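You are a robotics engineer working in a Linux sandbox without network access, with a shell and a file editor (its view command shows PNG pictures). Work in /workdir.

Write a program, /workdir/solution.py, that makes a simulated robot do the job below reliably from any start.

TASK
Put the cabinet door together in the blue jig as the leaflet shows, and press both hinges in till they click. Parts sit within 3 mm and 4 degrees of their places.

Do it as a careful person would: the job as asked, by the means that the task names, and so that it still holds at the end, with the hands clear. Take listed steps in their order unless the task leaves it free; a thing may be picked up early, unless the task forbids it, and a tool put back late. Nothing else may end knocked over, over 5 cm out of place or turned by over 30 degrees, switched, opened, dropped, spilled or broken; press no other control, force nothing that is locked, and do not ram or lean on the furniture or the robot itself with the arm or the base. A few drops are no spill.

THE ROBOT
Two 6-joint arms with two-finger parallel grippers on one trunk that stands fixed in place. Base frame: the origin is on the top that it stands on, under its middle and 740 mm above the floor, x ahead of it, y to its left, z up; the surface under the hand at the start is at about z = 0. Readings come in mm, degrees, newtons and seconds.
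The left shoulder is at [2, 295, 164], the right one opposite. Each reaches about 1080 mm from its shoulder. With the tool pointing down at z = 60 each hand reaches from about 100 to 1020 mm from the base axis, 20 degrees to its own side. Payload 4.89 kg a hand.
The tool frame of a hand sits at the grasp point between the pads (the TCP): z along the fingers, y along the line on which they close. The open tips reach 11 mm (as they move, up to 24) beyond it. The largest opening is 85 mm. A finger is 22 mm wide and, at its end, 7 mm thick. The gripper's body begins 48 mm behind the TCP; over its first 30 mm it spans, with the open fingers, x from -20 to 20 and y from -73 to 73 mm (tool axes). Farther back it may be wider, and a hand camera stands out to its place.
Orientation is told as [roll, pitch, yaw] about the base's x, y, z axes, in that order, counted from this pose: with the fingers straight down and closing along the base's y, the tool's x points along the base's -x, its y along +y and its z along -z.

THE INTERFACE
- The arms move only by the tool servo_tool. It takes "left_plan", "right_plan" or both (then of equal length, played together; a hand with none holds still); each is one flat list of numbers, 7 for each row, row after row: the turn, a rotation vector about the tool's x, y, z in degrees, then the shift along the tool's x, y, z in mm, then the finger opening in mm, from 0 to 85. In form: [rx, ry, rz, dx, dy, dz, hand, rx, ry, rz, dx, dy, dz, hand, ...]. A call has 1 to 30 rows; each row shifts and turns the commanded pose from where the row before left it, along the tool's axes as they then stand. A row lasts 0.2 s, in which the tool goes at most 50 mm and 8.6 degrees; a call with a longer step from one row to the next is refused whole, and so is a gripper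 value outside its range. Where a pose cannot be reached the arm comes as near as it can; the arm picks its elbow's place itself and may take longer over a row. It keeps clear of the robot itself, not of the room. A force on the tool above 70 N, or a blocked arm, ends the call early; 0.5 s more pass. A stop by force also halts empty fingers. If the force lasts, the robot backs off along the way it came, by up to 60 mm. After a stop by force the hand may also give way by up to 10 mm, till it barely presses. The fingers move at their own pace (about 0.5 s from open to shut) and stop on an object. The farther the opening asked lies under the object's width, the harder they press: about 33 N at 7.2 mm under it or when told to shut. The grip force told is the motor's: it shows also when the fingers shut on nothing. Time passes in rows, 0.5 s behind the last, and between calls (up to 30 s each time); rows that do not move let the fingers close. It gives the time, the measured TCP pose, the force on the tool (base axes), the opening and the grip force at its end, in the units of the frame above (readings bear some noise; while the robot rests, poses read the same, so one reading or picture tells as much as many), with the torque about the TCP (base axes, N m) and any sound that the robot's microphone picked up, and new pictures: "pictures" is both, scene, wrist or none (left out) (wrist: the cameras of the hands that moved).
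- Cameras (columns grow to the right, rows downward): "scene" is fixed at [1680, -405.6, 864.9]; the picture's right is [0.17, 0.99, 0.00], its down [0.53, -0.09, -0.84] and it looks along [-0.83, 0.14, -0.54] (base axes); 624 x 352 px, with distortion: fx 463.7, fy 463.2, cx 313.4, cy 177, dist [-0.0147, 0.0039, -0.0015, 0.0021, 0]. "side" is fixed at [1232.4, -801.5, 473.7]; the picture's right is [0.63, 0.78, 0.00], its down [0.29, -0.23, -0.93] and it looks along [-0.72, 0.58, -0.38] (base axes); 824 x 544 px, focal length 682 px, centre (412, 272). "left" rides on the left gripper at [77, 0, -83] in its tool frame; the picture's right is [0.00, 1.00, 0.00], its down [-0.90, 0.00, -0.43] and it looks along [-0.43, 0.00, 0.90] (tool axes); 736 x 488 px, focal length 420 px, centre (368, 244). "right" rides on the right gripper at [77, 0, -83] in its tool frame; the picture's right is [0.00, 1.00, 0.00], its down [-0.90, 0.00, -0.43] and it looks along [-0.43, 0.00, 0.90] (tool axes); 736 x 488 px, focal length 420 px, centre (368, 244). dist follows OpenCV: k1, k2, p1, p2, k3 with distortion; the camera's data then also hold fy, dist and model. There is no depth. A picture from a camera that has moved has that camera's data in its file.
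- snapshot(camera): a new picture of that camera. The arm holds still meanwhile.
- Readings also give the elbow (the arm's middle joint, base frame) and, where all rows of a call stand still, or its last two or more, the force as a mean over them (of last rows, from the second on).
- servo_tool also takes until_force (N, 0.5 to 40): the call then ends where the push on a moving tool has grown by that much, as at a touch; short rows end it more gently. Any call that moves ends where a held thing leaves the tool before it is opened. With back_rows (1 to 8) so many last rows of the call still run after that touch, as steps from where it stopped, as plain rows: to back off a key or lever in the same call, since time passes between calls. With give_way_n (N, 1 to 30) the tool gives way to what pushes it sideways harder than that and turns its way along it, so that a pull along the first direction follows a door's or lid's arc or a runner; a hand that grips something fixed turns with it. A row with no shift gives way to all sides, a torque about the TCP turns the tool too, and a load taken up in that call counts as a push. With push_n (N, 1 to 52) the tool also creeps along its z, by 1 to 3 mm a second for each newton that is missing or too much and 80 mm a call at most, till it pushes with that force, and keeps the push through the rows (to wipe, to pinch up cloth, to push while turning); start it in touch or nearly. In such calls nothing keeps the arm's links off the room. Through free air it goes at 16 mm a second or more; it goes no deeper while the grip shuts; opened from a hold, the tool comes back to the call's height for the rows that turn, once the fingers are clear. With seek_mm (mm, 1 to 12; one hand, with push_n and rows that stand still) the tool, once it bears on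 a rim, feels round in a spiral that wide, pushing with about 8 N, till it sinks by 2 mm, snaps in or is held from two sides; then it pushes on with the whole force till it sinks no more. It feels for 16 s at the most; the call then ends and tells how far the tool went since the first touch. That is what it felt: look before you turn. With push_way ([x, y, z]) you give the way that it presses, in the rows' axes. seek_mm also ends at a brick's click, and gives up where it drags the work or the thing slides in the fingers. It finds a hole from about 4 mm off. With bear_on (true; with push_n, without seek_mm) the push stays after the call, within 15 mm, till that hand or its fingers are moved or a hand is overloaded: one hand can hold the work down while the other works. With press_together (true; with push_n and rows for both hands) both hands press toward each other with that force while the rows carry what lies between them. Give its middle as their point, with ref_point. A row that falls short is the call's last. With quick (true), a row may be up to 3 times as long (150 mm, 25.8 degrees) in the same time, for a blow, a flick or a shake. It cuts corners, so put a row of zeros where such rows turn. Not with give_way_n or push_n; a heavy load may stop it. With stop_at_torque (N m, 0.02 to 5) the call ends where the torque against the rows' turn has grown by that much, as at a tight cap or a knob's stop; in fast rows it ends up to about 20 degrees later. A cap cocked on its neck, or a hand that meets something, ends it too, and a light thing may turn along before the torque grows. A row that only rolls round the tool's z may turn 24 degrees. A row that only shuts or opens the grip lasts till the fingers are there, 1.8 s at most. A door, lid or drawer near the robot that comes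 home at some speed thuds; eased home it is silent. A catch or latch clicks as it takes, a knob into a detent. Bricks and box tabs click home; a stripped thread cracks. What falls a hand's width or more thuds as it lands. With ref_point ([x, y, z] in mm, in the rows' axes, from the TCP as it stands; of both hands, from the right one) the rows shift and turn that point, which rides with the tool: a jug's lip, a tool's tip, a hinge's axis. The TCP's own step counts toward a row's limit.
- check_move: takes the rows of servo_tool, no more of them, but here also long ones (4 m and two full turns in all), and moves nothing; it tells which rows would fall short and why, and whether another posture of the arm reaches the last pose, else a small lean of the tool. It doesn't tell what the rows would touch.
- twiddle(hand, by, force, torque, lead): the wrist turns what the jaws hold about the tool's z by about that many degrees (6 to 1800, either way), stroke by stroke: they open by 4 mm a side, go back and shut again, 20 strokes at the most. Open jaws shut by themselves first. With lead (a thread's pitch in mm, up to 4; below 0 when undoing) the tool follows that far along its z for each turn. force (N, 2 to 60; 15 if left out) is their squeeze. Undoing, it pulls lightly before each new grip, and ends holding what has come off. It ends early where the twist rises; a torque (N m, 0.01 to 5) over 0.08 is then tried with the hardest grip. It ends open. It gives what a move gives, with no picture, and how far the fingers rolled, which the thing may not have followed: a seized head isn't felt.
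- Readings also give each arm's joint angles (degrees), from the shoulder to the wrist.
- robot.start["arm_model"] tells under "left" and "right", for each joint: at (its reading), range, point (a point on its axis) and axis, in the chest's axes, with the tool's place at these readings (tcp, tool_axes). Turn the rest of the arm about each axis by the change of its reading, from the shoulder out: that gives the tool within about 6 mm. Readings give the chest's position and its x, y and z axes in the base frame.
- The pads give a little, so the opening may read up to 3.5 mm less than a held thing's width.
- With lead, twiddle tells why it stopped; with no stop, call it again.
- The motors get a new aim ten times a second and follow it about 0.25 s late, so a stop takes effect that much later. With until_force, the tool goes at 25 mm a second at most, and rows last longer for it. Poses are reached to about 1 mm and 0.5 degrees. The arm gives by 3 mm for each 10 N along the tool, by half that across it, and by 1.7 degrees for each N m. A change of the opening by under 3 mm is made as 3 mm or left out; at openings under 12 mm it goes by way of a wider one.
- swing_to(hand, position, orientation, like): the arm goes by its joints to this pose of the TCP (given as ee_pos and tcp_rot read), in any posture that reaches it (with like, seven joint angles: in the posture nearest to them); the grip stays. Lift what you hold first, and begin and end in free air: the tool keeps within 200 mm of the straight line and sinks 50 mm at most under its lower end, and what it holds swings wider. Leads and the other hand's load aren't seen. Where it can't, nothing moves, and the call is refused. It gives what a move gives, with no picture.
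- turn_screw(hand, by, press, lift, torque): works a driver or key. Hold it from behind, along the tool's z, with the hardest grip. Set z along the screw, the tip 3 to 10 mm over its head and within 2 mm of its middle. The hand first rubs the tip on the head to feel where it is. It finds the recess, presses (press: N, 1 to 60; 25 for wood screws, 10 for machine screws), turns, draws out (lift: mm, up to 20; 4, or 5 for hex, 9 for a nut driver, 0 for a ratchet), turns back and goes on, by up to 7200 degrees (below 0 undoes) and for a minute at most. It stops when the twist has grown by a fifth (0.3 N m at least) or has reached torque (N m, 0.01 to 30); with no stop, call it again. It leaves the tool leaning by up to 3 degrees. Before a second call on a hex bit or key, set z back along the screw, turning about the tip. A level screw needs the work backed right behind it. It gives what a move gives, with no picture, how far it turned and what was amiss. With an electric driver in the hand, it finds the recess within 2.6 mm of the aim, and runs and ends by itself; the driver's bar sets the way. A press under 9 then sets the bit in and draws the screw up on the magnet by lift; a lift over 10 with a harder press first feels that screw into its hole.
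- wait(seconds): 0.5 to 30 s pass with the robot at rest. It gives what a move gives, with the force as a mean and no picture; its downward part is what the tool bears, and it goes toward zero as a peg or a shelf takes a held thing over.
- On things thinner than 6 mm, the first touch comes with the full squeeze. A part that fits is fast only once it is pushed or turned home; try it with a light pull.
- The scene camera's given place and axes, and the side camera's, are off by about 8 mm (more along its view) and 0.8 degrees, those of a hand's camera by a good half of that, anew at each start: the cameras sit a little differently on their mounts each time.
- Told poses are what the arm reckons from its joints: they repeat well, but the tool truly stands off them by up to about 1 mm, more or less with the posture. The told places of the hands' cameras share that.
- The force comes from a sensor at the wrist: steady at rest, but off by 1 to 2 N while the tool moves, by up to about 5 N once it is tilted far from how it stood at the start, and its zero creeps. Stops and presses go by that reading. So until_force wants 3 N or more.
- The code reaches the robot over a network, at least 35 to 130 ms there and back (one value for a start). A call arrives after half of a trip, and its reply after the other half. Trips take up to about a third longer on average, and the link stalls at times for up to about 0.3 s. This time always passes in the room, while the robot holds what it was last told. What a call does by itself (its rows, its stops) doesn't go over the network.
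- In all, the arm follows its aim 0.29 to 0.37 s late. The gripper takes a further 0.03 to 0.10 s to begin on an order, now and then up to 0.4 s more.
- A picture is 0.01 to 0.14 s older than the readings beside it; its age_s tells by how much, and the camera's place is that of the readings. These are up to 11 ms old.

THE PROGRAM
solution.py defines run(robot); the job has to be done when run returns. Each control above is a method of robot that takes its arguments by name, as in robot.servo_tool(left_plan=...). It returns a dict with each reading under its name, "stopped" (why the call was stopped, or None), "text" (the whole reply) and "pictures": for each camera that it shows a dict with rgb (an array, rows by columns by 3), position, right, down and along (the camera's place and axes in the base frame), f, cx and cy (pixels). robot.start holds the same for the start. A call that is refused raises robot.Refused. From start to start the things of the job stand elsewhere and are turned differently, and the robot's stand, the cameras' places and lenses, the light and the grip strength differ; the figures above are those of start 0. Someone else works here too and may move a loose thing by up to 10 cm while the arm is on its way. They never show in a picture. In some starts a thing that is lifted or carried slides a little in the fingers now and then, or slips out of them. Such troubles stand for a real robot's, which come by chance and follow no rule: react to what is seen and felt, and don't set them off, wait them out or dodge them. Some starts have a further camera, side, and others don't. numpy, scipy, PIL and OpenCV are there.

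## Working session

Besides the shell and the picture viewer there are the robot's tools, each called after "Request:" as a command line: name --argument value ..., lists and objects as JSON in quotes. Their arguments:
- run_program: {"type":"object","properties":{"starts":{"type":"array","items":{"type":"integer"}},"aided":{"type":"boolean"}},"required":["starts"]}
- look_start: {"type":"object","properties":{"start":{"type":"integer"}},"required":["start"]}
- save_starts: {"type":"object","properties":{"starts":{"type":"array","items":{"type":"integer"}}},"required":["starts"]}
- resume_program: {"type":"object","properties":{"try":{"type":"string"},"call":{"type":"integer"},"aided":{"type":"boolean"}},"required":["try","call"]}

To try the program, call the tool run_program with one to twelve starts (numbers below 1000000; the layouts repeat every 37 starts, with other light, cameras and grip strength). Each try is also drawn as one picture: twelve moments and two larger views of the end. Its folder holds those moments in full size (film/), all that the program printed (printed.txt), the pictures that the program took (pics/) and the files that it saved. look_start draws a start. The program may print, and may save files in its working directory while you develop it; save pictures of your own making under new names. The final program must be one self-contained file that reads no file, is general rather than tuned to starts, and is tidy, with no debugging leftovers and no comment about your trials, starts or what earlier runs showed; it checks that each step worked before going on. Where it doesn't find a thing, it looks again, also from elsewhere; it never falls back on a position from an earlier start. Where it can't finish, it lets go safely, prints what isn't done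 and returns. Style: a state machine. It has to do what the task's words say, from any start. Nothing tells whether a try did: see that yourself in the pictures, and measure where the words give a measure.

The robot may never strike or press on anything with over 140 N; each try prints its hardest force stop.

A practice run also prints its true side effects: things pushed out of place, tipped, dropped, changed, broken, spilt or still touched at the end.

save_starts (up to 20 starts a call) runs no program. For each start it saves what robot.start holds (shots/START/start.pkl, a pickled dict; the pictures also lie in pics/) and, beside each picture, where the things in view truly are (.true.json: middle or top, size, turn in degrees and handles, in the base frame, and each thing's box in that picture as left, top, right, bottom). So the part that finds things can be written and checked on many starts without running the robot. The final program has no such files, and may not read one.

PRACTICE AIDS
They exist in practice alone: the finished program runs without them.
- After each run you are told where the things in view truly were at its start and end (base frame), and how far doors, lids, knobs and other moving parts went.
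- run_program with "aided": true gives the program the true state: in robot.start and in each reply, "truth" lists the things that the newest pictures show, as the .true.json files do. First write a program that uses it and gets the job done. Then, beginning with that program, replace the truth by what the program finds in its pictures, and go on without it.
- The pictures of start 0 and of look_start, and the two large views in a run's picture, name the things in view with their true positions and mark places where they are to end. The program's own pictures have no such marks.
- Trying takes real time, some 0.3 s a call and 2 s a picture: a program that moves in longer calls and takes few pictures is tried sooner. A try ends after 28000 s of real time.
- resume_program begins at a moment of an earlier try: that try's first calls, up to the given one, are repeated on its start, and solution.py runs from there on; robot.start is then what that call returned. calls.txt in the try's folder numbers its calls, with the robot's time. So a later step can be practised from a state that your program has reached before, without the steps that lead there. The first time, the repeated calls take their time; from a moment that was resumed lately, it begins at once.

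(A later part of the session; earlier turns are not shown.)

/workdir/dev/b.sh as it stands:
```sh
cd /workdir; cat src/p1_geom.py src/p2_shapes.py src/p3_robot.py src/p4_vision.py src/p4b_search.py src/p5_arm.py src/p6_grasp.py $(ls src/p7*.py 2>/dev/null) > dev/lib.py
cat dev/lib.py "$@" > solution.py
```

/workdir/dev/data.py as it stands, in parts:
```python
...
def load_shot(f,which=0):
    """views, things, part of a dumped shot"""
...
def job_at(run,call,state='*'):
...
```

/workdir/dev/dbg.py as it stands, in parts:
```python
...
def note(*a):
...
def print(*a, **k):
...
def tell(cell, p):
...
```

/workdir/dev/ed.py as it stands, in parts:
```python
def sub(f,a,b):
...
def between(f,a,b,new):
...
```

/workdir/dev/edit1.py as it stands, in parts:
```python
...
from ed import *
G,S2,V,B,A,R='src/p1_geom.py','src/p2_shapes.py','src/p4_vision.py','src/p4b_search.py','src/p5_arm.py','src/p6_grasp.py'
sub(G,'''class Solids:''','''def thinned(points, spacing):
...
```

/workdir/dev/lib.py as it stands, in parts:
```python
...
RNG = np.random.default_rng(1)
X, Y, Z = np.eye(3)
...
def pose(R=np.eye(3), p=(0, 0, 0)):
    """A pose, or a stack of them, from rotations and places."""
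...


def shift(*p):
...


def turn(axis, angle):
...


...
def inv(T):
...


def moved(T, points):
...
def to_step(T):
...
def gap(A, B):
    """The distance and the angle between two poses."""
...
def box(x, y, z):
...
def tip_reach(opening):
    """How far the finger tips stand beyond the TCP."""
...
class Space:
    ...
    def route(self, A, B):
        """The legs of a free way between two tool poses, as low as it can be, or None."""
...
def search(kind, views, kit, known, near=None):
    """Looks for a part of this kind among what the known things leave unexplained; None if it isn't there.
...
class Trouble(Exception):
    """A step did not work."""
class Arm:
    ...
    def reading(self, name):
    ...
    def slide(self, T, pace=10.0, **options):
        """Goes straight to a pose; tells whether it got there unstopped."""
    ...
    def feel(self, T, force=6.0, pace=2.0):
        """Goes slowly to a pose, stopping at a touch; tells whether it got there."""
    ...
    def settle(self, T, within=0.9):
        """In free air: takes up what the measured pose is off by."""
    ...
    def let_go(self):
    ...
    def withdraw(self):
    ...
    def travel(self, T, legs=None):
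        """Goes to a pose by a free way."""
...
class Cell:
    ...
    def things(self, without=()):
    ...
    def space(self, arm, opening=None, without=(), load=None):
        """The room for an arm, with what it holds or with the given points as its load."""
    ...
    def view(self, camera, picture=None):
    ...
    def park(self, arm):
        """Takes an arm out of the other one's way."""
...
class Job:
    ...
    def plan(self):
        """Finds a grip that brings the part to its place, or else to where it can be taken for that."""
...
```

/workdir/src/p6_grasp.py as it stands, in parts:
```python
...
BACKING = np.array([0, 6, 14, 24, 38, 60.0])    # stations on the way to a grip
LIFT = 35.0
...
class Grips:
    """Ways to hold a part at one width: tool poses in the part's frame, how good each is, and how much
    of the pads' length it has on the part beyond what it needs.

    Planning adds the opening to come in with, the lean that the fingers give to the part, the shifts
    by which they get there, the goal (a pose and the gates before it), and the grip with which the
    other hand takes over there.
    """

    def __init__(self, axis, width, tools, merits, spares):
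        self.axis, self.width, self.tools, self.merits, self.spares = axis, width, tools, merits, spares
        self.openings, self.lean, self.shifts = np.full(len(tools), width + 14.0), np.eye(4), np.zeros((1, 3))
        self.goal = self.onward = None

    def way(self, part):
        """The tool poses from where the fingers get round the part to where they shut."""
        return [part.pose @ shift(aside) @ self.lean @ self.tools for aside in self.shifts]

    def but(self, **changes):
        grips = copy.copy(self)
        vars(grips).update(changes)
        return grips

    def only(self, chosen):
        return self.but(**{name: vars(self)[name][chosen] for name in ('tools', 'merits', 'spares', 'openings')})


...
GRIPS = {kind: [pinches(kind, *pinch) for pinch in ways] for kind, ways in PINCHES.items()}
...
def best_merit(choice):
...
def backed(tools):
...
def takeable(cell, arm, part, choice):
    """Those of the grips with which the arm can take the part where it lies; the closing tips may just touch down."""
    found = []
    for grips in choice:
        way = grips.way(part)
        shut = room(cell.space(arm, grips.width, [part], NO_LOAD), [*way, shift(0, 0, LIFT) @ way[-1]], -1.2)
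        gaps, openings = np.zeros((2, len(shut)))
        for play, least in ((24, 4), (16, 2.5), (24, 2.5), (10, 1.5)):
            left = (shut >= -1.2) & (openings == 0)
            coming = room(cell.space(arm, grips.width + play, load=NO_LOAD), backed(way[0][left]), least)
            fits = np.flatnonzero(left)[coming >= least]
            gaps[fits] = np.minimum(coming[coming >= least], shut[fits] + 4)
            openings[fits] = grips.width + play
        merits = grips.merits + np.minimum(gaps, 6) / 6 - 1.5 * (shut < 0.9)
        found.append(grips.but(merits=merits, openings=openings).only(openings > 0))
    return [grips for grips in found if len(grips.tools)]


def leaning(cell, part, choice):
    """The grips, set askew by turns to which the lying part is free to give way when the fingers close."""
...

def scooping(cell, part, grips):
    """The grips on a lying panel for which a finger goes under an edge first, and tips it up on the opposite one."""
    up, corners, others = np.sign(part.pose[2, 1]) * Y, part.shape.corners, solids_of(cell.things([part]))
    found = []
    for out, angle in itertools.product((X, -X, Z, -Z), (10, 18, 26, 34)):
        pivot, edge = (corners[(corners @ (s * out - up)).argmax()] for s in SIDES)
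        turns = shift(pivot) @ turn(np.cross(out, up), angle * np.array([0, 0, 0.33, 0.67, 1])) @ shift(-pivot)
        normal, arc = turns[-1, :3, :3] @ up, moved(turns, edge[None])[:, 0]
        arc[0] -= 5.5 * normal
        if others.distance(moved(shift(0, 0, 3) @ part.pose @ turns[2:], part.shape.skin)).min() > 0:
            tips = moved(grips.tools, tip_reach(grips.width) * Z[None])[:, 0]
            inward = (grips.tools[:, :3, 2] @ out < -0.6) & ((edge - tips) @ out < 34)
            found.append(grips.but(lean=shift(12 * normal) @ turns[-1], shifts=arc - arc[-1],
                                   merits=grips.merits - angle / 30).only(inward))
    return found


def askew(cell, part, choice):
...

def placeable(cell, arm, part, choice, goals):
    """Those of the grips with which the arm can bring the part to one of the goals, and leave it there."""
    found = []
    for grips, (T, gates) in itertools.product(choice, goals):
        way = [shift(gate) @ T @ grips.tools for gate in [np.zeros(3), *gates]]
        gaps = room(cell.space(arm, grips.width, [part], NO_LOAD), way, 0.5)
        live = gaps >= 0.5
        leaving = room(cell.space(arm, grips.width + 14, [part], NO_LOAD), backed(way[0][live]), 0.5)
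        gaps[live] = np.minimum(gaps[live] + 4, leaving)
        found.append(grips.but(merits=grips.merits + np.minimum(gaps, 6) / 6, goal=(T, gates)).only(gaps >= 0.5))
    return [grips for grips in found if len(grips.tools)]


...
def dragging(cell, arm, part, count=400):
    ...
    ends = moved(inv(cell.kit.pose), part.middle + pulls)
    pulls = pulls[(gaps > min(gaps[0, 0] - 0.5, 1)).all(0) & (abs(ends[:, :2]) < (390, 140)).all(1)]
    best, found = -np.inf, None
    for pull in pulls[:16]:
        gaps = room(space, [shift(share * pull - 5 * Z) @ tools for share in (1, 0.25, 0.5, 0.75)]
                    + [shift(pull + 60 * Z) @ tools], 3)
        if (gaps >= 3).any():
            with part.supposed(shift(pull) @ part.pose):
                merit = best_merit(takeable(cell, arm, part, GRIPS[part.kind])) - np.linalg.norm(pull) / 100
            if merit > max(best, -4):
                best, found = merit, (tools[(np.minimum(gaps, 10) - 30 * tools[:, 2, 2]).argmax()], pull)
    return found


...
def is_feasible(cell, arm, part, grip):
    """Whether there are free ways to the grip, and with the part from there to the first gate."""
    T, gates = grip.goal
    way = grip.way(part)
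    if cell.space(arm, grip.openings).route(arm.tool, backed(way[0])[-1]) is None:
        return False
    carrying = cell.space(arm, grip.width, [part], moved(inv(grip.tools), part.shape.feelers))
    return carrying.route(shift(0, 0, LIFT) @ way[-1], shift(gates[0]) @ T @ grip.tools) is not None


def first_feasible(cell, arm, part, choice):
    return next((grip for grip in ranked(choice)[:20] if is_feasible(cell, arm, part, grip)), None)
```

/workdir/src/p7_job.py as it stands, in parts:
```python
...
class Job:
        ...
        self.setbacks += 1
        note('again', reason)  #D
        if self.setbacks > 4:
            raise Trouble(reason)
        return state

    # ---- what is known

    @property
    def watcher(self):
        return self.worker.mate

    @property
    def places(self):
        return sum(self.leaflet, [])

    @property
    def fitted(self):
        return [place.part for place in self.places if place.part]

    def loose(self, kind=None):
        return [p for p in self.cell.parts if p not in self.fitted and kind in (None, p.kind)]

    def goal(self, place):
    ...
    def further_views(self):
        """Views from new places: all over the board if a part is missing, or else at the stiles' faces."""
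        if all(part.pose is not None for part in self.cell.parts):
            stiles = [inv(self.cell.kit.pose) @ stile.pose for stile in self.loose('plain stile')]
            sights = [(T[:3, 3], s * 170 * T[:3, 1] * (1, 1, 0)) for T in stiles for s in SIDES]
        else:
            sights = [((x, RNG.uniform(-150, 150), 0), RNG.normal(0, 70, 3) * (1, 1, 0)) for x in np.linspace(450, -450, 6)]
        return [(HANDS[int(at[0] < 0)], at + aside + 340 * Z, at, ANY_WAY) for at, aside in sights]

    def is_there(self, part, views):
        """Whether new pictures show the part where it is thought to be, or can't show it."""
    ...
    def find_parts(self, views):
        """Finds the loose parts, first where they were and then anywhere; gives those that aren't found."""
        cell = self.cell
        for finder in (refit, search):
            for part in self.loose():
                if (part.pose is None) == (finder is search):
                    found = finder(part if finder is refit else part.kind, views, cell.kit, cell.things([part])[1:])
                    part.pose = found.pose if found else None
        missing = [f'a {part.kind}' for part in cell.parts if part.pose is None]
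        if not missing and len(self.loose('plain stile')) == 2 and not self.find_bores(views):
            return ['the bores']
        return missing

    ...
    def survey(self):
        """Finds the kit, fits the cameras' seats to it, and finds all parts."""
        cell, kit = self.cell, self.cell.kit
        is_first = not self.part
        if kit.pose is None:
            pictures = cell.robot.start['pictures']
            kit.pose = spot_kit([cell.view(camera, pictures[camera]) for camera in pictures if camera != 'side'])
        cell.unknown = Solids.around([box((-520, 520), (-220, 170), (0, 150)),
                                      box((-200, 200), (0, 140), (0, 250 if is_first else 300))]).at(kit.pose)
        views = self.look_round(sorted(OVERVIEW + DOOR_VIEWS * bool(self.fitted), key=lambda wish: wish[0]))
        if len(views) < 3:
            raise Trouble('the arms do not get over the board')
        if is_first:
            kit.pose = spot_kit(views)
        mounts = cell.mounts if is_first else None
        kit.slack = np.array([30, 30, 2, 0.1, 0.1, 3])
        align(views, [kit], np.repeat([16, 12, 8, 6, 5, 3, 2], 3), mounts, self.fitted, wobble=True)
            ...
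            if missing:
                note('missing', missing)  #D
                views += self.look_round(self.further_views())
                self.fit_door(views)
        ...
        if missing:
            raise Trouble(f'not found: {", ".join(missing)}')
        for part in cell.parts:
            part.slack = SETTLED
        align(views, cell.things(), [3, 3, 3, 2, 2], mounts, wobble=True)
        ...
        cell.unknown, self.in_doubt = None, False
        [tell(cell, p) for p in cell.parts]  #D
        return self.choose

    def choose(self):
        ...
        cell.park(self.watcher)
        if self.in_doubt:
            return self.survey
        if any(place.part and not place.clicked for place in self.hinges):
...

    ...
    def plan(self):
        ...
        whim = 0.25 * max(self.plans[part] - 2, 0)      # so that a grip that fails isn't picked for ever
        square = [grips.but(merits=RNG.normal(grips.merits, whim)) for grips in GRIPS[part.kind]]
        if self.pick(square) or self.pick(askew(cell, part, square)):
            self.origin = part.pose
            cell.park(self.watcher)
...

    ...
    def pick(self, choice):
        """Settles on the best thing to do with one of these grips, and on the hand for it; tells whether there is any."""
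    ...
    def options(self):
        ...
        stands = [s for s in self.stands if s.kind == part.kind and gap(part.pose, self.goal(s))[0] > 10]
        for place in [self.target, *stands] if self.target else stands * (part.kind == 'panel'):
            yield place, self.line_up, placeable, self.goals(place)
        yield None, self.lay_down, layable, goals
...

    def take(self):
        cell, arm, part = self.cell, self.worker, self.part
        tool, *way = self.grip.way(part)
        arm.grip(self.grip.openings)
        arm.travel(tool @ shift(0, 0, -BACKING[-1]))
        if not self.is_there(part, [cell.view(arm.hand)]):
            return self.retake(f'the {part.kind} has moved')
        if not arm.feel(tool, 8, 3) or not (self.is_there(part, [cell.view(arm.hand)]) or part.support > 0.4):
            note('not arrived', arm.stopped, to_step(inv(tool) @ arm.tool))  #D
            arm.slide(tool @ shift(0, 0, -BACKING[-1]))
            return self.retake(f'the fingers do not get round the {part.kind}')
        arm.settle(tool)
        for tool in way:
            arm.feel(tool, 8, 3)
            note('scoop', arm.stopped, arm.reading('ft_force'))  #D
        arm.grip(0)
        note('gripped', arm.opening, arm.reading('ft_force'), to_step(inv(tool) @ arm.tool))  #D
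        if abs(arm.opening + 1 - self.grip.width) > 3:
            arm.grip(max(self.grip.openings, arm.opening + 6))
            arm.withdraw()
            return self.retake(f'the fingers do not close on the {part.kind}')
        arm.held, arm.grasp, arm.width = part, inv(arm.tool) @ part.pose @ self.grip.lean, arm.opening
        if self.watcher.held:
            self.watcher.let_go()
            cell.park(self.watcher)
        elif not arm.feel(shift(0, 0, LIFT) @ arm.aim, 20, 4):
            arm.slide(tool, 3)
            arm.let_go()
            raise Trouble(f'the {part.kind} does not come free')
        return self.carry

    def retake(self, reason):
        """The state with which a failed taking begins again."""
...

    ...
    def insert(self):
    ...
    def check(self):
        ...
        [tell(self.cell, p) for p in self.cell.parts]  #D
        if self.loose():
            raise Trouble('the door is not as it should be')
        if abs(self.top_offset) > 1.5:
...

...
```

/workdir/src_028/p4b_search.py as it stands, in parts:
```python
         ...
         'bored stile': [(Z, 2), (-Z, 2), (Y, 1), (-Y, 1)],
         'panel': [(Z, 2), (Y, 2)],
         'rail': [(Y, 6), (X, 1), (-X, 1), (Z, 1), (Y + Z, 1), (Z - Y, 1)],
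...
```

View /workdir/runs/029_start6/d16_measure.jpg

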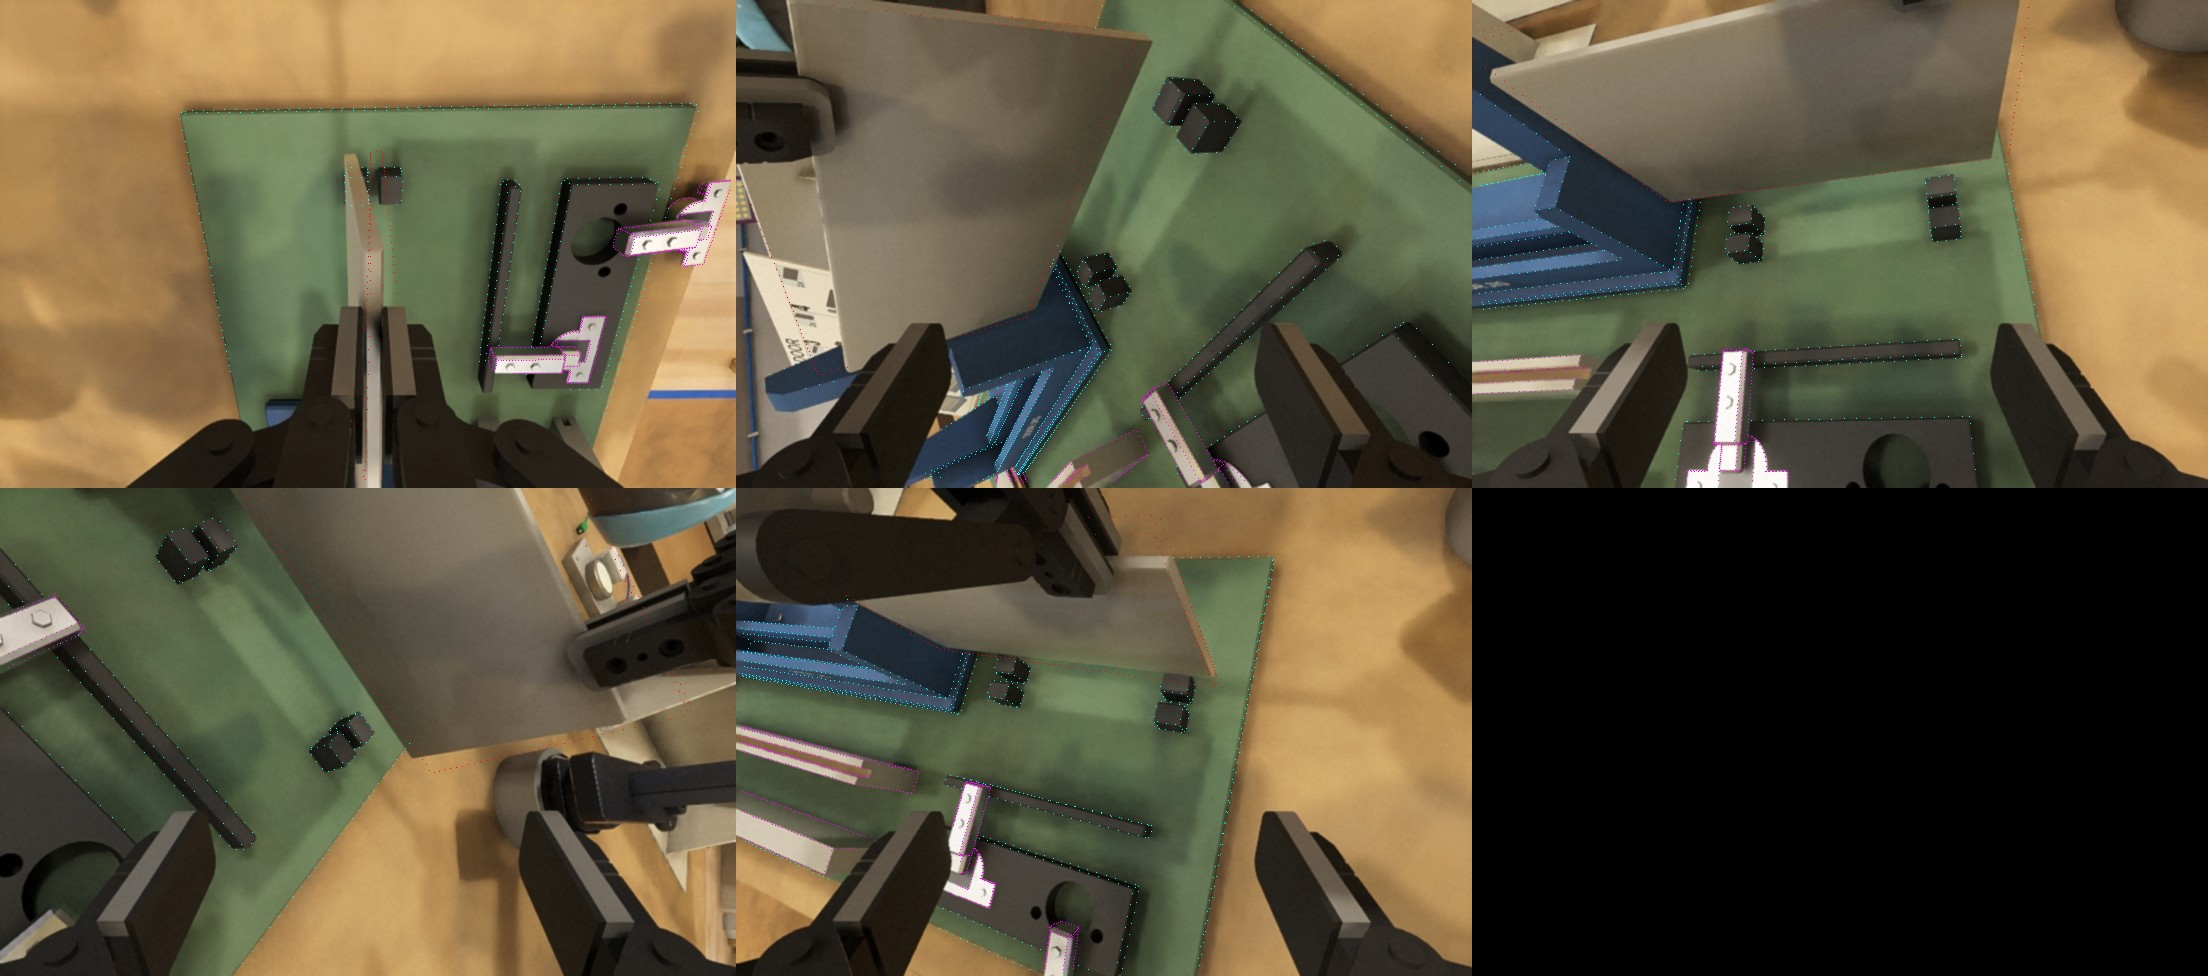

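View /workdir/runs/029_start8/d06_there.jpg

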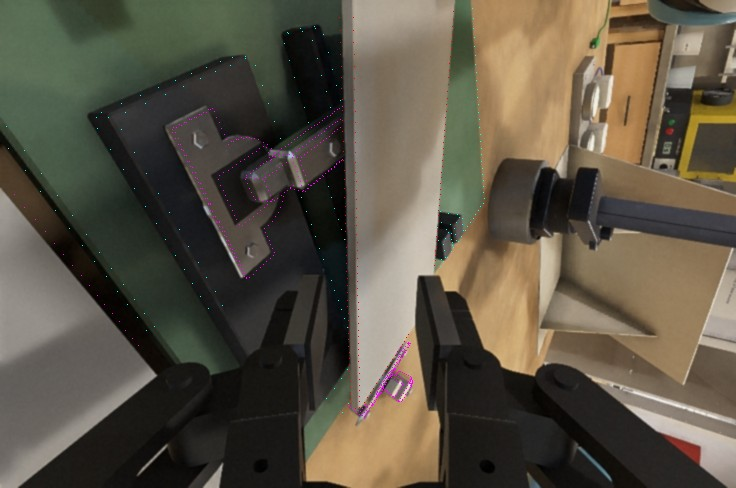

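View /workdir/runs/029_start2/film.png

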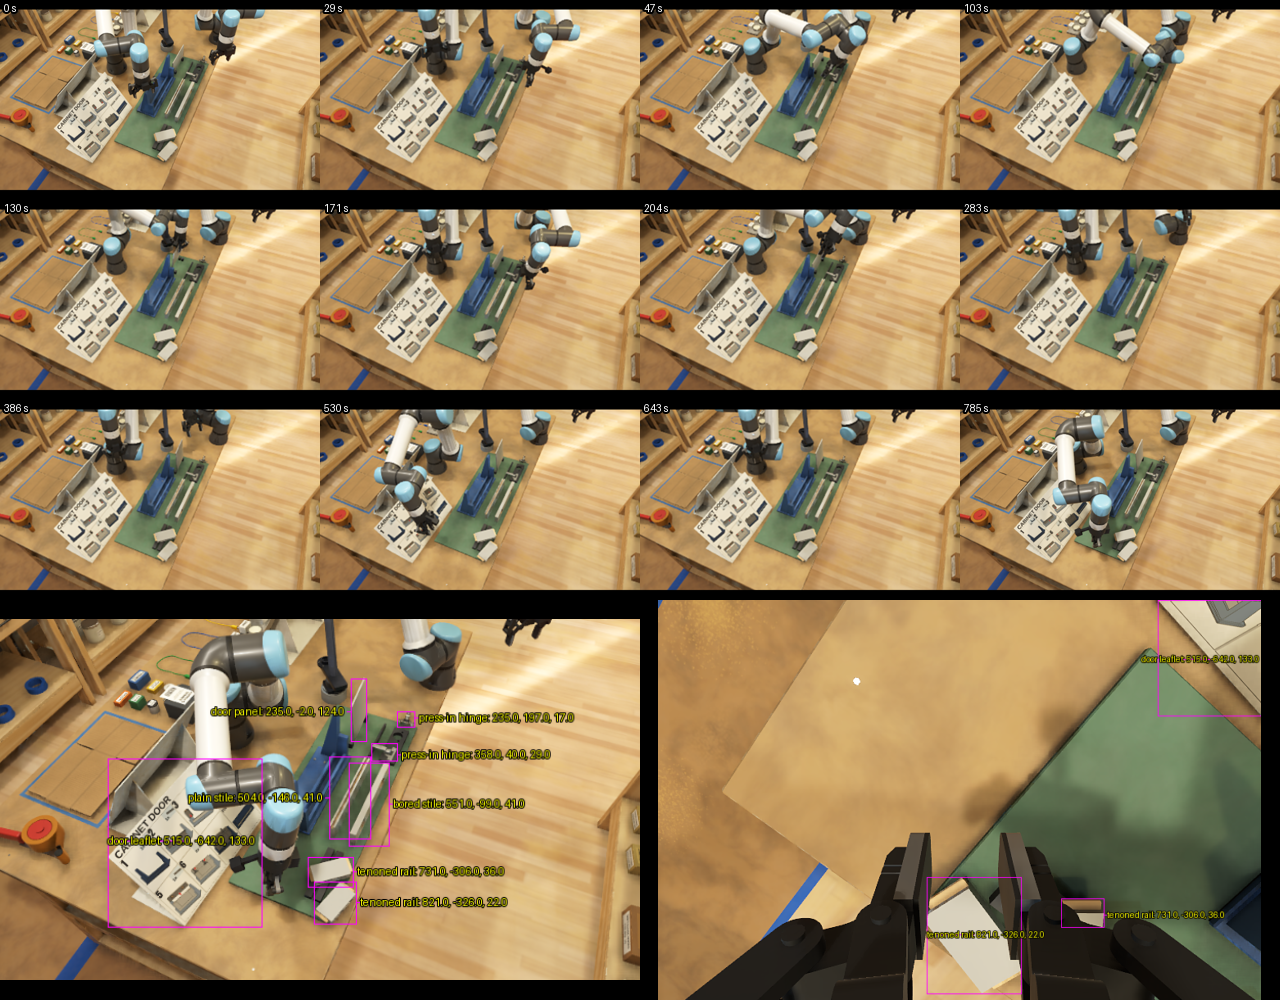

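```bash
cd /workdir; cp -r src src_029; cat dev/ed.py; cat dev/t21.py; cat dev/data.py; cat src/p1_geom.py
```

```text
def sub(f,a,b):
    f='/workdir/'+f
    s=open(f).read(); assert s.count(a)==1,(f,a,s.count(a)); open(f,'w').write(s.replace(a,b))
J='src/p7_job.py'
def between(f,a,b,new):
    s=open('/workdir/'+f).read(); assert s.count(a)==1 and s.count(b)>=1,(a,b,s.count(a),s.count(b))
    i=s.index(a); j=s.index(b,i); open('/workdir/'+f,'w').write(s[:i]+new+s[j:])
from data import *
S.CALLS=[0]
j=job_at('028_start9',261,'plan');c=j.cell;p=j.part;K=inv(c.kit.pose)
print(len(GRIPS['panel'][0].tools))
t=time.time()
for g in scooping(c,p,GRIPS['panel'][0]):
    r=[]
    for a in c.arms.values():
        with a.alone(): r.append([(len(x.tools),x.merits.max().round(1)) for x in takeable(c,a,p,[g])])
    print(to_step(g.lean).round(0),len(g.tools),r)
print(time.time()-t)
print(j.plan().__name__,time.time()-t)
import re,sys,glob,json,pickle,time,os;sys.path.insert(0,'/workdir');sys.path.insert(0,'/workdir/dev')
import numpy as np,cv2
np.set_printoptions(precision=2,suppress=True,linewidth=170)
import lib as S
from lib import *
from lay import things
from mont import mont
STARTS=[0,1,2,4,5,8,13,16,19,23,25,26]
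def pic(f):
    j=json.load(open(f[:-4]+'.json'));j['rgb']=cv2.imread(f)[...,::-1];return j
def survey(s):
    d=sorted(glob.glob(f'/workdir/runs/00[78]_start{s}'))[0]
    kit,rec=pickle.load(open(d+'/survey.pkl','rb'))
    fs=[f for f in sorted(glob.glob(d+'/pics/*.png')) if '/000_' not in f]
    fingers=Solids.around(gripper_clouds(85)).at(inv(CAMERA))
    return kit,[View(pic(f),c,np.eye(4),fingers,b) for f,(c,t,b) in zip(fs,rec)]
def truth(s):
    os.chdir('/workdir');T=things(s)
    b=[t for t in T if t['name']=='door panel'][0]
    K=shift(b['centre'][0],b['centre'][1],0)@turn(Z,135)@shift(-295,-40,0)
    return K,T
def draw(view,things,scale=1,col=None,solids=None):
    im=cv2.resize(view.image[...,::-1].clip(0,255).astype(np.uint8),None,fx=scale,fy=scale,interpolation=cv2.INTER_CUBIC)
    solids=solids or solids_of(things)
    for i,t in enumerate(things):
        P=moved(t.pose,t.shape.edges);P=P[view.shows(P,solids)]
        c=(255,255,0) if t.kind=='kit' else [(0,0,255),(255,0,255),(0,255,255),(0,140,255)][i%4]
        for u in view.pixels(P): cv2.circle(im,tuple(((u+.5)*scale-.5).round().astype(int)),0 if scale<2 else 1,c,-1)
    return im
def calibrated(s):
    K0,V=survey(s);K,P,mounts,vp=pickle.load(open('/workdir/dev/cal.pkl','rb'))[s]
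    for v,(p,w) in zip(V,vp):
        v.pose,v.wobble=p,w;v.fingers=Solids.around(gripper_clouds(85)).at(inv(CAMERA@mounts[v.camera]))
    return V,Thing('kit',K),[Thing('bored stile',P[0]),Thing('panel',P[1])],mounts
def load_shot(f,which=0):
    """views, things, part of a dumped shot"""
    d=os.path.dirname(f);V,T,P=pickle.load(open(f,'rb'));js={g:json.load(open(g[:-4]+'.json')) for g in sorted(glob.glob(d+'/pics/*.png'))}
    out=[];own=[int(os.path.basename(g).split('_')[0]) for c,told,*_ in V for m in [[g for g,j in js.items() if g.endswith(c+'.png') and np.linalg.norm(np.array(j['position'])-told[:3,3])<.12]] if len(m)==1 for g in m];guess=np.median(own)+.6 if own else 1e9
    for c,told,p,w,fi,b in V:
        m=[g for g,j in js.items() if g.endswith(c+'.png') and np.linalg.norm(np.array(j['position'])-told[:3,3])<.12]
        m=sorted(m,key=lambda g:abs(int(os.path.basename(g).split('_')[0])-guess))
        v=View(pic(m[0]),c,np.eye(4),fi and Solids(fi),b);v.pose,v.wobble=p,w;v.files=m;out.append(v)
    return out,[Thing(*t) for t in T],P and Thing(*P)
import builtins
def note(*a):
    print(*[('%.2f' % x if isinstance(x, (float, np.floating)) else x) for x in a], flush=True)
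S.note=note;S.shot=lambda *a:0;S.tell=lambda *a:0
from fake import Fake
def job_from(s,things):
    """a job on the kinematic fake with these things known"""
    j=Job(Fake(s,S));c=j.cell;c.kit.pose=things[0].pose;c.parts=list(things[1:]);c.park(j.watcher)
    for pl in j.places:
        for p in c.parts:
            if p.kind==pl.kind and np.linalg.norm((inv(c.kit.pose)@p.pose)[:3,3]-pl.pose[:3,3])<6: pl.part=p
    return j
def job_at(run,call,state='*'):
    import re
    d=pickle.load(open(sorted(glob.glob(f'/workdir/runs/{run}/s{call:03d}_{state}.pkl'),key=os.path.getmtime)[-1],'rb'))
    n=int(re.search(r'start(\d+)',run)[1])%37
    job=Job(Fake(n if n<27 else 0,S));c=job.cell;allp=job.places+job.stands
    c.kit.pose,c.mounts,c.parts=d['kit'],d['mounts'],[Thing(*p) for p in d['parts']]
    at=lambda L,i:None if i is None else L[i]
    for p,i in zip(job.places,d['fitted']): p.part=at(c.parts,i)
    for h,(aim,asked,held,grasp,width) in d['arms'].items():
        a=c.arms[h];c.robot.T[h]=aim;a.aim,a.asked=aim,(width if held is not None else asked);a.play(aim[None])
        a.held,a.grasp,a.width=at(c.parts,held),grasp,width
    job.part,job.target,job.place,job.alike=at(c.parts,d.get('part')),at(allp,d.get('target')),at(allp,d.get('place')),d.get('alike')
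    job.worker,job.origin=c.arms[d['worker']],d.get('origin')
    mk=lambda g:g and GRIPS['hinge'][0].but(**dict(g,onward=mk(g.get('onward'))))
    job.grip=mk(d.get('grip'))
    if d.get('then'): job.then=getattr(job,d['then'])
    for p,k in zip(job.places,d.get('clicked',[])): p.clicked=k
    job.in_doubt=False
    return job
"""Assembles the cabinet door in the blue jig and presses both hinges in.

Lengths are in mm, angles in degrees, forces in N; a pose is a 4x4 matrix.
The kit's frame lies under the middle of the green board: x along the jig,
y toward the jig's back, z up.  One hand works while the other one watches.
"""
import collections
import contextlib
import copy
import itertools

import cv2
import numpy as np
from scipy.spatial import ConvexHull, cKDTree
from scipy.spatial.distance import cdist
from scipy.spatial.transform import Rotation

RNG = np.random.default_rng(1)
X, Y, Z = np.eye(3)


# ---------------------------------------------------------------- geometry

def unit(v):
    v = np.asarray(v, float)
    return v / np.maximum(np.linalg.norm(v, axis=-1, keepdims=True), 1e-12)


def pose(R=np.eye(3), p=(0, 0, 0)):
    """A pose, or a stack of them, from rotations and places."""
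    R, p = np.asarray(R, float), np.asarray(p, float)
    T = np.zeros(np.broadcast_shapes(R.shape[:-2], p.shape[:-1]) + (4, 4))
    T[..., :3, :3], T[..., :3, 3], T[..., 3, 3] = R, p, 1
    return T


def shift(*p):
    return pose(p=p[0] if len(p) == 1 else p)


def turn(axis, angle):
    vector = np.multiply.outer(np.asarray(angle, float), unit(axis))
    return pose(Rotation.from_rotvec(vector, degrees=True).as_matrix())


def axes(z, x, p=(0, 0, 0)):
    """The pose with this z axis whose x axis comes nearest to x."""
    z = unit(z)
    y = unit(np.cross(z, x))
    return pose(np.stack([np.cross(y, z), y, z], -1), p)


def inv(T):
    return np.linalg.inv(T)


def moved(T, points):
    return points @ np.swapaxes(T[..., :3, :3], -1, -2) + T[..., None, :3, 3]


def from_step(step):
    """The pose of a step: a shift and a rotation vector."""
    step = np.asarray(step, float)
    return pose(Rotation.from_rotvec(step[..., 3:], degrees=True).as_matrix(), step[..., :3])


def to_step(T):
    return np.concatenate([T[..., :3, 3], Rotation.from_matrix(T[..., :3, :3]).as_rotvec(degrees=True)], -1)


def gap(A, B):
    """The distance and the angle between two poses."""
    step = to_step(inv(A) @ B)
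    return np.linalg.norm(step[..., :3], axis=-1), np.linalg.norm(step[..., 3:], axis=-1)


def between(A, B, shares):
    return A @ from_step(np.multiply.outer(shares, to_step(inv(A) @ B)))


def box(x, y, z):
    return np.array(list(itertools.product(x, y, z)), float)


def prism(axis, span, outline):
    return np.array([np.insert(np.array(p, float), axis, s) for s in span for p in outline])


def ring(x, y, radius, count=24):
    a = (np.arange(count) + 0.5) * 2 * np.pi / count
    return np.c_[x + radius * np.cos(a), y + radius * np.sin(a)]


def spaced(a, b, step):
    """Points along the line from a to b."""
    n = max(1, int(round(np.linalg.norm(np.subtract(b, a)) / step)))
    return a + np.outer((np.arange(n) + 0.5) / n, np.subtract(b, a))


def thinned(points, spacing):
    """Those of the points that keep this far from the ones kept before them."""
    kept = []
    while len(points):
        kept.append(points[0])
        points = points[np.linalg.norm(points - points[0], axis=1) > spacing]
    return np.array(kept)


class Solids:
    """A union of convex solids, each given by the planes of its faces."""

    def __init__(self, faces):
        self.faces = list(faces)
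        self.planes = np.vstack(self.faces)
        self.first = np.cumsum([0] + [len(f) for f in self.faces[:-1]])

    @classmethod
    def around(cls, clouds):
        return cls(np.unique(ConvexHull(c).equations.round(5), axis=0) for c in clouds)

    def at(self, T):
        back = inv(T)
        return Solids(f @ back for f in self.faces)

    def __add__(self, other):
        return Solids(self.faces + other.faces)

    def near(self, points, reach):
        """Only the solids that come within reach of the points."""
        close = [f for f in self.faces if (points @ f[:, :3].T + f[:, 3]).max(1).min() < reach]
        return Solids(close or self.faces[:1])

    def distance(self, points):
        """How far the points lie outside (at least), or inside if negative."""
        flat = points.reshape(-1, 3).astype(np.float32).T
        least = np.full(flat.shape[1], np.inf, np.float32)
        for f in self.faces:
            f = f.astype(np.float32)
            np.minimum(least, (f[:, :3] @ flat + f[:, 3:]).max(0), out=least)
        return least.reshape(points.shape[:-1])

    def hit(self, origin, rays, grown=0.0):
        """Per ray: the share of its length at which it enters a solid, and which solid."""
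        rays = rays.astype(np.float32).T
        nearest = np.full(rays.shape[1], np.inf, np.float32)
        which = np.full(rays.shape[1], -1)
        for i, f in enumerate(self.faces):
            slope = f[:, :3].astype(np.float32) @ rays
            slope[slope == 0] = 1e-9
            t = (grown - f[:, :3] @ origin - f[:, 3]).astype(np.float32)[:, None] / slope
            enter = np.where(slope < 0, t, 0).max(0)
            met = (enter < np.where(slope > 0, t, np.inf).min(0)) & (enter < nearest)
            nearest[met], which[met] = enter[met], i
        return nearest, which


class Shape:
    """A thing's solids, with points on its edges and on its faces, and feelers for what it would touch.

    marks are outlines that show on a face: (corner points, the face's normal).
    """

    def __init__(self, clouds, step, marks=()):
        self.solids = Solids.around(clouds)
        self.corners = np.vstack(clouds)
        rows = []
        for cloud in clouds:
            hull = ConvexHull(cloud)
            normals = hull.equations[:, :3]
            for i, k in itertools.product(range(len(normals)), range(3)):
                j = hull.neighbors[i, k]
                if j > i and normals[i] @ normals[j] < 0.95:
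                    a, b = cloud[np.delete(hull.simplices[i], k)]
                    rows += [(p, unit(b - a), normals[i], normals[j]) for p in spaced(a, b, step)]
        rows = np.array(rows)
        a = np.arange(24)[:, None] * np.pi / 12 + 0.1
        across = np.cross(rows[:, 1], rows[:, 2])
        around = rows[:, None, 0] + 0.1 * (rows[:, None, 2] * np.cos(a) + across[:, None] * np.sin(a))
        filled = (self.solids.distance(around) < 0).mean(1)
        rows = list(rows[(abs(filled - 0.5) > 0.02) & (filled < 0.9)])
        for outline, normal in marks:
            for a, b in zip(outline, np.roll(outline, 1, 0)):
                rows += [(p, unit(b - a), normal, normal) for p in spaced(a, b, step)]
        rows = np.array(rows, float)
        self.edges, self.tangents, self.sides = rows[:, 0], rows[:, 1], rows[:, 2:]
        self.skin, self.normals = self._cover(clouds)
        self.feelers = np.vstack([thinned(self.corners[ConvexHull(self.corners).vertices], 5),
                                  thinned(np.vstack([self.edges, self.skin]), 14)])
        self.middle = (self.corners.min(0) + self.corners.max(0)) / 2
        self.outline = RNG.permutation(len(rows))
        self.step, self.weights = step, np.ones(len(rows))

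    def _cover(self, clouds, count=600):
        hulls = [ConvexHull(c) for c in clouds]
        triangles = np.vstack([h.points[h.simplices] for h in hulls])
        normals = np.vstack([h.equations[:, :3] for h in hulls])
        area = np.linalg.norm(np.cross(*(triangles[:, 1:] - triangles[:, :1]).swapaxes(0, 1)), axis=1)
        pick = RNG.choice(len(area), count, p=area / area.sum())
        points = np.einsum('nk,nkj->nj', RNG.dirichlet([1, 1, 1], count), triangles[pick])
        outer = self.solids.distance(points + 0.3 * normals[pick]) > 0
        return points[outer], normals[pick][outer]
```

```bash
cd /workdir; cat > dev/e4.py <<'EOF'
import sys; sys.path.insert(0,'/workdir/dev')
from ed import *
G='src/p6_grasp.py'
between(G,'''    Planning adds the opening''','''    def but(self''','''    Planning adds the opening to come in with, the lean that the fingers give to the part and how deep
    that would sink it into what it lies on, the goal (a pose and the gates before it), and the grip with
    which the other hand takes over there.
    """

    def __init__(self, axis, width, tools, merits, spares):
        self.axis, self.width, self.tools, self.merits, self.spares = axis, width, tools, merits, spares
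        self.openings, self.lean, self.sink = np.full(len(tools), width + 14.0), np.eye(4), 0
        self.goal = self.onward = None

    def way(self, part):
        """The tool poses at which the fingers shut on the part, and at which they have lifted it clear."""
        tools = part.pose @ self.lean @ self.tools
        return tools, shift(0, 0, LIFT + self.sink) @ tools

''')
sub(G,"[*way, shift(0, 0, LIFT) @ way[-1]], -1.2)","way, -1.2)")
between(G,"def scooping(","def placeable(",'''def scooping(part):
    """The grips on a lying panel that slant down onto an edge; it lines up with the fingers as they lift it."""
    if part.kind != 'panel' or abs(part.pose[2, 1]) < 0.7:
        return []
    (grips,), corners, up = GRIPS['panel'], part.shape.corners, np.sign(part.pose[2, 1]) * Y
    tips, found = moved(grips.tools, tip_reach(grips.width) * Z[None])[:, 0], []
    for out, angle in itertools.product((X, -X, Z, -Z), (10, 18, 26, 34, 42)):
        edge = corners[(corners @ (out - up)).argmax()]
        lean = shift(edge) @ turn(np.cross(out, up), angle) @ shift(9 * up - edge)
        inward = (grips.tools[:, :3, 2] @ out < -0.6) & ((edge - tips) @ out < 34)
        sink = np.ptp(corners @ out) * np.sin(np.radians(angle))
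        found.append(grips.but(lean=lean, sink=sink, merits=grips.merits - angle / 30).only(inward))
    return found


''')
sub(G,"merit = best_merit(takeable(cell, arm, part, GRIPS[part.kind])) - np.linalg.norm(pull) / 100",
 "taking = takeable(cell, arm, part, GRIPS[part.kind] + scooping(part))\n            merit = best_merit(taking) - np.linalg.norm(pull) / 100")
between(G,"    way = grip.way(part)\n    if cell.space(arm, grip.op","def first_feasible",'''    tool, lifted = grip.way(part)
    if cell.space(arm, grip.openings).route(arm.tool, backed(tool)[-1]) is None:
        return False
    carrying = cell.space(arm, grip.width, [part], moved(inv(grip.tools), part.shape.feelers))
    return carrying.route(lifted, shift(gates[0]) @ T @ grip.tools) is not None


''')
sub(J,'''        square = [grips.but(merits=RNG.normal(grips.merits, whim)) for grips in GRIPS[part.kind]]
        if self.pick(square) or self.pick(askew(cell, part, square)):
''','''        choice = [grips.but(merits=RNG.normal(grips.merits, whim)) for grips in GRIPS[part.kind] + scooping(part)]
        if self.pick(choice) or (part.kind != 'panel' and self.pick(leaning(cell, part, choice))):
''')
between(J,"        for place in [self.target, *stands] if","            yield place, self.line_up",'''        places = [self.target, *stands] if self.target else stands * (part.kind == 'panel')
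        for place in places[::-1] if scooping(part) else places:
''')
between(J,"    def take(self):","    def retake(self",'''    def take(self):
        cell, arm, part, grip = self.cell, self.worker, self.part, self.grip
        tool, lifted = grip.way(part)
        arm.grip(grip.openings)
        arm.travel(tool @ shift(0, 0, -BACKING[-1]))
        if not (self.is_there(part, [cell.view(arm.hand)]) or (grip.sink and part.support > 0.4)):
            return self.retake(f'the {part.kind} has moved')
        if not arm.feel(tool, 8, 3) or not (self.is_there(part, [cell.view(arm.hand)]) or part.support > 0.4):
            note('not arrived', arm.stopped, to_step(inv(tool) @ arm.tool))  #D
            arm.slide(tool @ shift(0, 0, -BACKING[-1]))
            return self.retake(f'the fingers do not get round the {part.kind}')
        arm.settle(tool)
        arm.grip(0)
        note('gripped', arm.opening, arm.reading('ft_force'), to_step(inv(tool) @ arm.tool))  #D
        if grip.sink: cell.view(arm.hand)  #D
        if not -4 < arm.opening - grip.width < 2 + grip.sink / 4:
            arm.grip(max(grip.openings, arm.opening + 6))
            arm.withdraw()
            return self.retake(f'the fingers do not close on the {part.kind}')
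        arm.held, arm.grasp = part, inv(arm.tool) @ part.pose @ grip.lean
        arm.width = min(arm.opening, grip.width + 1)
        if self.watcher.held:
            self.watcher.let_go()
            cell.park(self.watcher)
        elif not arm.feel(lifted @ inv(tool) @ arm.aim, 20, 4):
            arm.slide(tool, 3)
            arm.let_go()
            raise Trouble(f'the {part.kind} does not come free')
        if grip.sink: cell.view(arm.hand), note('scooped', arm.opening)  #D
        return self.carry

''')
# hidden hinges
sub(J,'''    def loose(self, kind=None):
        return [p for p in self.cell.parts if p not in self.fitted and kind in (None, p.kind)]
''','''    @property
    def lost(self):
        """The parts that are not found; while the panel is loose, a hinge may well lie hidden under it."""
        return [p for p in self.cell.parts if p.pose is None and (p.kind != 'hinge' or self.panel.part)]

    def loose(self, kind=None):
        return [p for p in self.cell.things(self.fitted)[1:] if kind in (None, p.kind)]
''')
sub(J,'''            for part in self.loose():
                if (part.pose is None) == (finder is search):''','''            for part in cell.parts:
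                if part not in self.fitted and (part.pose is None) == (finder is search):''')
sub(J,"        missing = [f'a {part.kind}' for part in cell.parts if part.pose is None]\n","        missing = [f'a {part.kind}' for part in self.lost]\n")
sub(J,"        if all(part.pose is not None for part in self.cell.parts):\n","        if not self.lost:\n")
sub(J,"        if self.in_doubt:\n            return self.survey","        if self.in_doubt or self.lost:\n            return self.survey")
sub(J,"        [tell(cell, p) for p in cell.parts]  #D","        [tell(cell, p) for p in cell.things()[1:]]  #D")
sub(J,"        if self.loose():\n            raise Trouble('the door is not","        if not all(place.part for place in self.places):\n            raise Trouble('the door is not")
sub(J,'''[box((-520, 520), (-220, 170), (0, 150)),
                                      box((-200, 200), (0, 140), (0, 250 if is_first else 300))]''','''[box((-520, 520), (-220, 170), (-500, 150)),
                                      box((-200, 200), (0, 140), (-500, 250 if is_first else 300))]''')
S='src/p4b_search.py'
sub(S,"'panel': [(Z, 2), (Y, 2)],","'panel': [(Z, 2), (Y, 2), (X, 1)],")
EOF
python dev/e4.py; grep -n "len(parts) > 1" -B3 -A8 src/p7_job.py
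```

```text
426-            return self.check
427-        parts = self.loose(places[0].kind)
428-        merits = np.zeros((len(parts), len(places)))
429:        if len(parts) > 1:
430-            for i, part in enumerate(parts):
431-                taking = takeable(cell, self.worker, part, GRIPS[part.kind])
432-                merits[i] = [best_merit(placeable(cell, self.worker, part, taking, self.goals(place))) for place in places]
433-            merits = merits * 1.1 + merits[::-1, ::-1] - [[50 * bool(self.lying_on(part))] for part in parts]
434-        i, k = np.unravel_index(merits.argmax(), merits.shape)
435-        self.part, self.target = parts[i], places[k]
436-        T, gates = self.goals(self.target)[0]
437-        way = [shift(gate) @ T for gate in [*gates, gates[-1] / 2, np.zeros(3)]]
```

```bash
cd /workdir; sh dev/b.sh dev/dbg.py; cat > dev/t22.py <<'EOF'
from data import *
S.CALLS=[0]
import sys
for run in ['028_start9','029_start0','029_start1','029_start6','029_start8','029_start11','029_start13','029_start16']:
    seen=[]
    for f in sorted(glob.glob(f'/workdir/runs/{run}/s*_plan.pkl')):
        d=pickle.load(open(f,'rb'));k,T=d['parts'][d['part']]
        if k!='panel' or abs(T[2,1])<0.7 or any(gap(T,U)[0]<6 for U in seen): continue
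        seen.append(T)
        j=job_at(run,int(os.path.basename(f)[1:4]),'plan');c=j.cell;p=j.part
        j.target=j.panel
        print(run,os.path.basename(f),to_step(inv(c.kit.pose)@p.pose).round(0))
        t=time.time()
        try: print('   ->',j.plan().__name__,j.grip and j.grip.sink,round(time.time()-t,1))
        except Trouble as e: print(e)
EOF
cd dev; OMP_NUM_THREADS=1 python t22.py
```

```text
028_start9 s261_plan.pkl [ 291.   96.   29.    1. -140. -112.]
plan right line_up 1.48 29.60 [  0.    0.  -75.4] [0. 0. 1.] [1. 0. 0.] [295.   40.   73.5 180.    0.    0. ] [18.  0.  0.]
   -> take 38.00909030811853 2.1
029_start0 s069_plan.pkl [283.   4.  36.  92. -18. -18.]
   -> drag [] 2.2
029_start1 s070_plan.pkl [299. 106.  26.  78.   1.   1.]
plan right line_up 1.45 29.60 [-0.   0.  66.4] [ 0.  0. -1.] [-1.  0. -0.] [295.   40.   73.5   0.   -0.   -0. ] [-34.   0.   0.]
   -> take 68.78072712690187 1.3
029_start6 s174_plan.pkl [283. -22.  38.  83.  -7. -16.]
plan right line_up 0.51 29.60 [-70.    0.   75.4] [ 0.  0. -1.] [-1.  0. -0.] [295.   40.   73.5  -0.   -0.  180. ] [-18.   0.   0.]
   -> take 38.00909030811853 1.6
029_start8 s067_plan.pkl [290. -25.  40.  22. 129. 114.]
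plan right line_up 0.51 29.60 [ 70.    0.  -75.4] [0. 0. 1.] [1. 0. 0.] [295.   40.   73.5 180.   -0.    0. ] [18.  0.  0.]
   -> take 38.00909030811853 1.9
029_start8 s099_plan.pkl [291.  -5.  35.  85. -32. -36.]
   -> drag [] 3.0
029_start8 s189_plan.pkl [292.   1.  35.  83. -37. -40.]
   -> drag [] 2.5
029_start11 s110_plan.pkl [235.  28.  37.  63. -71. -76.]
   -> drag [] 2.4
029_start13 s076_plan.pkl [ 39. 172.  29.  72.  41.  33.]
   -> drag [] 1.8
029_start13 s097_plan.pkl [ 35. 184.  19.  77.  40.  35.]
   -> drag [] 1.8
029_start16 s116_plan.pkl [303.  -7.  43.  13. 127. 115.]
plan right line_up 1.17 29.60 [-35.    0.  -75.4] [0. 0. 1.] [1. 0. 0.] [295.   40.   73.5 180.   -0.    0. ] [18.  0.  0.]
   -> take 38.00909030811853 2.5
```

```bash
cd /workdir/dev; cat > t23.py <<'EOF'
from data import *
for f in ['d05_survey','d06_survey']:
    V,T,P=load_shot(f'/workdir/runs/029_start2/{f}.pkl')
    for n in (9,len(V)):
        t=time.time();r=search('panel',V[:n],T[0],T[1:])
        print(f,n,r and (to_step(inv(T[0].pose)@r.pose),r.support,r.seen),round(time.time()-t,1))
EOF
OMP_NUM_THREADS=1 python t23.py
```

```text
d05_survey 9 (array([ 292.7 ,   30.34,  123.77,    0.6 , -102.35,    0.6 ]), np.float64(0.924086067406227), np.float64(698.5874835701062)) 8.8
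d05_survey 21 (array([ 292.68,   30.38,  123.66,    0.61, -102.36,    0.6 ]), np.float64(0.9058646962930564), np.float64(1101.7512059425517)) 16.2
d06_survey 9 (array([ 292.64,   30.34,  123.84, -112.53,   -0.83, -139.81]), np.float64(0.9399177098086426), np.float64(718.7124147830875)) 8.1
d06_survey 21 (array([ 292.63,   30.4 ,  123.92, -112.47,   -0.92, -139.83]), np.float64(0.9435300086917101), np.float64(1211.7650173724026)) 14.5
```

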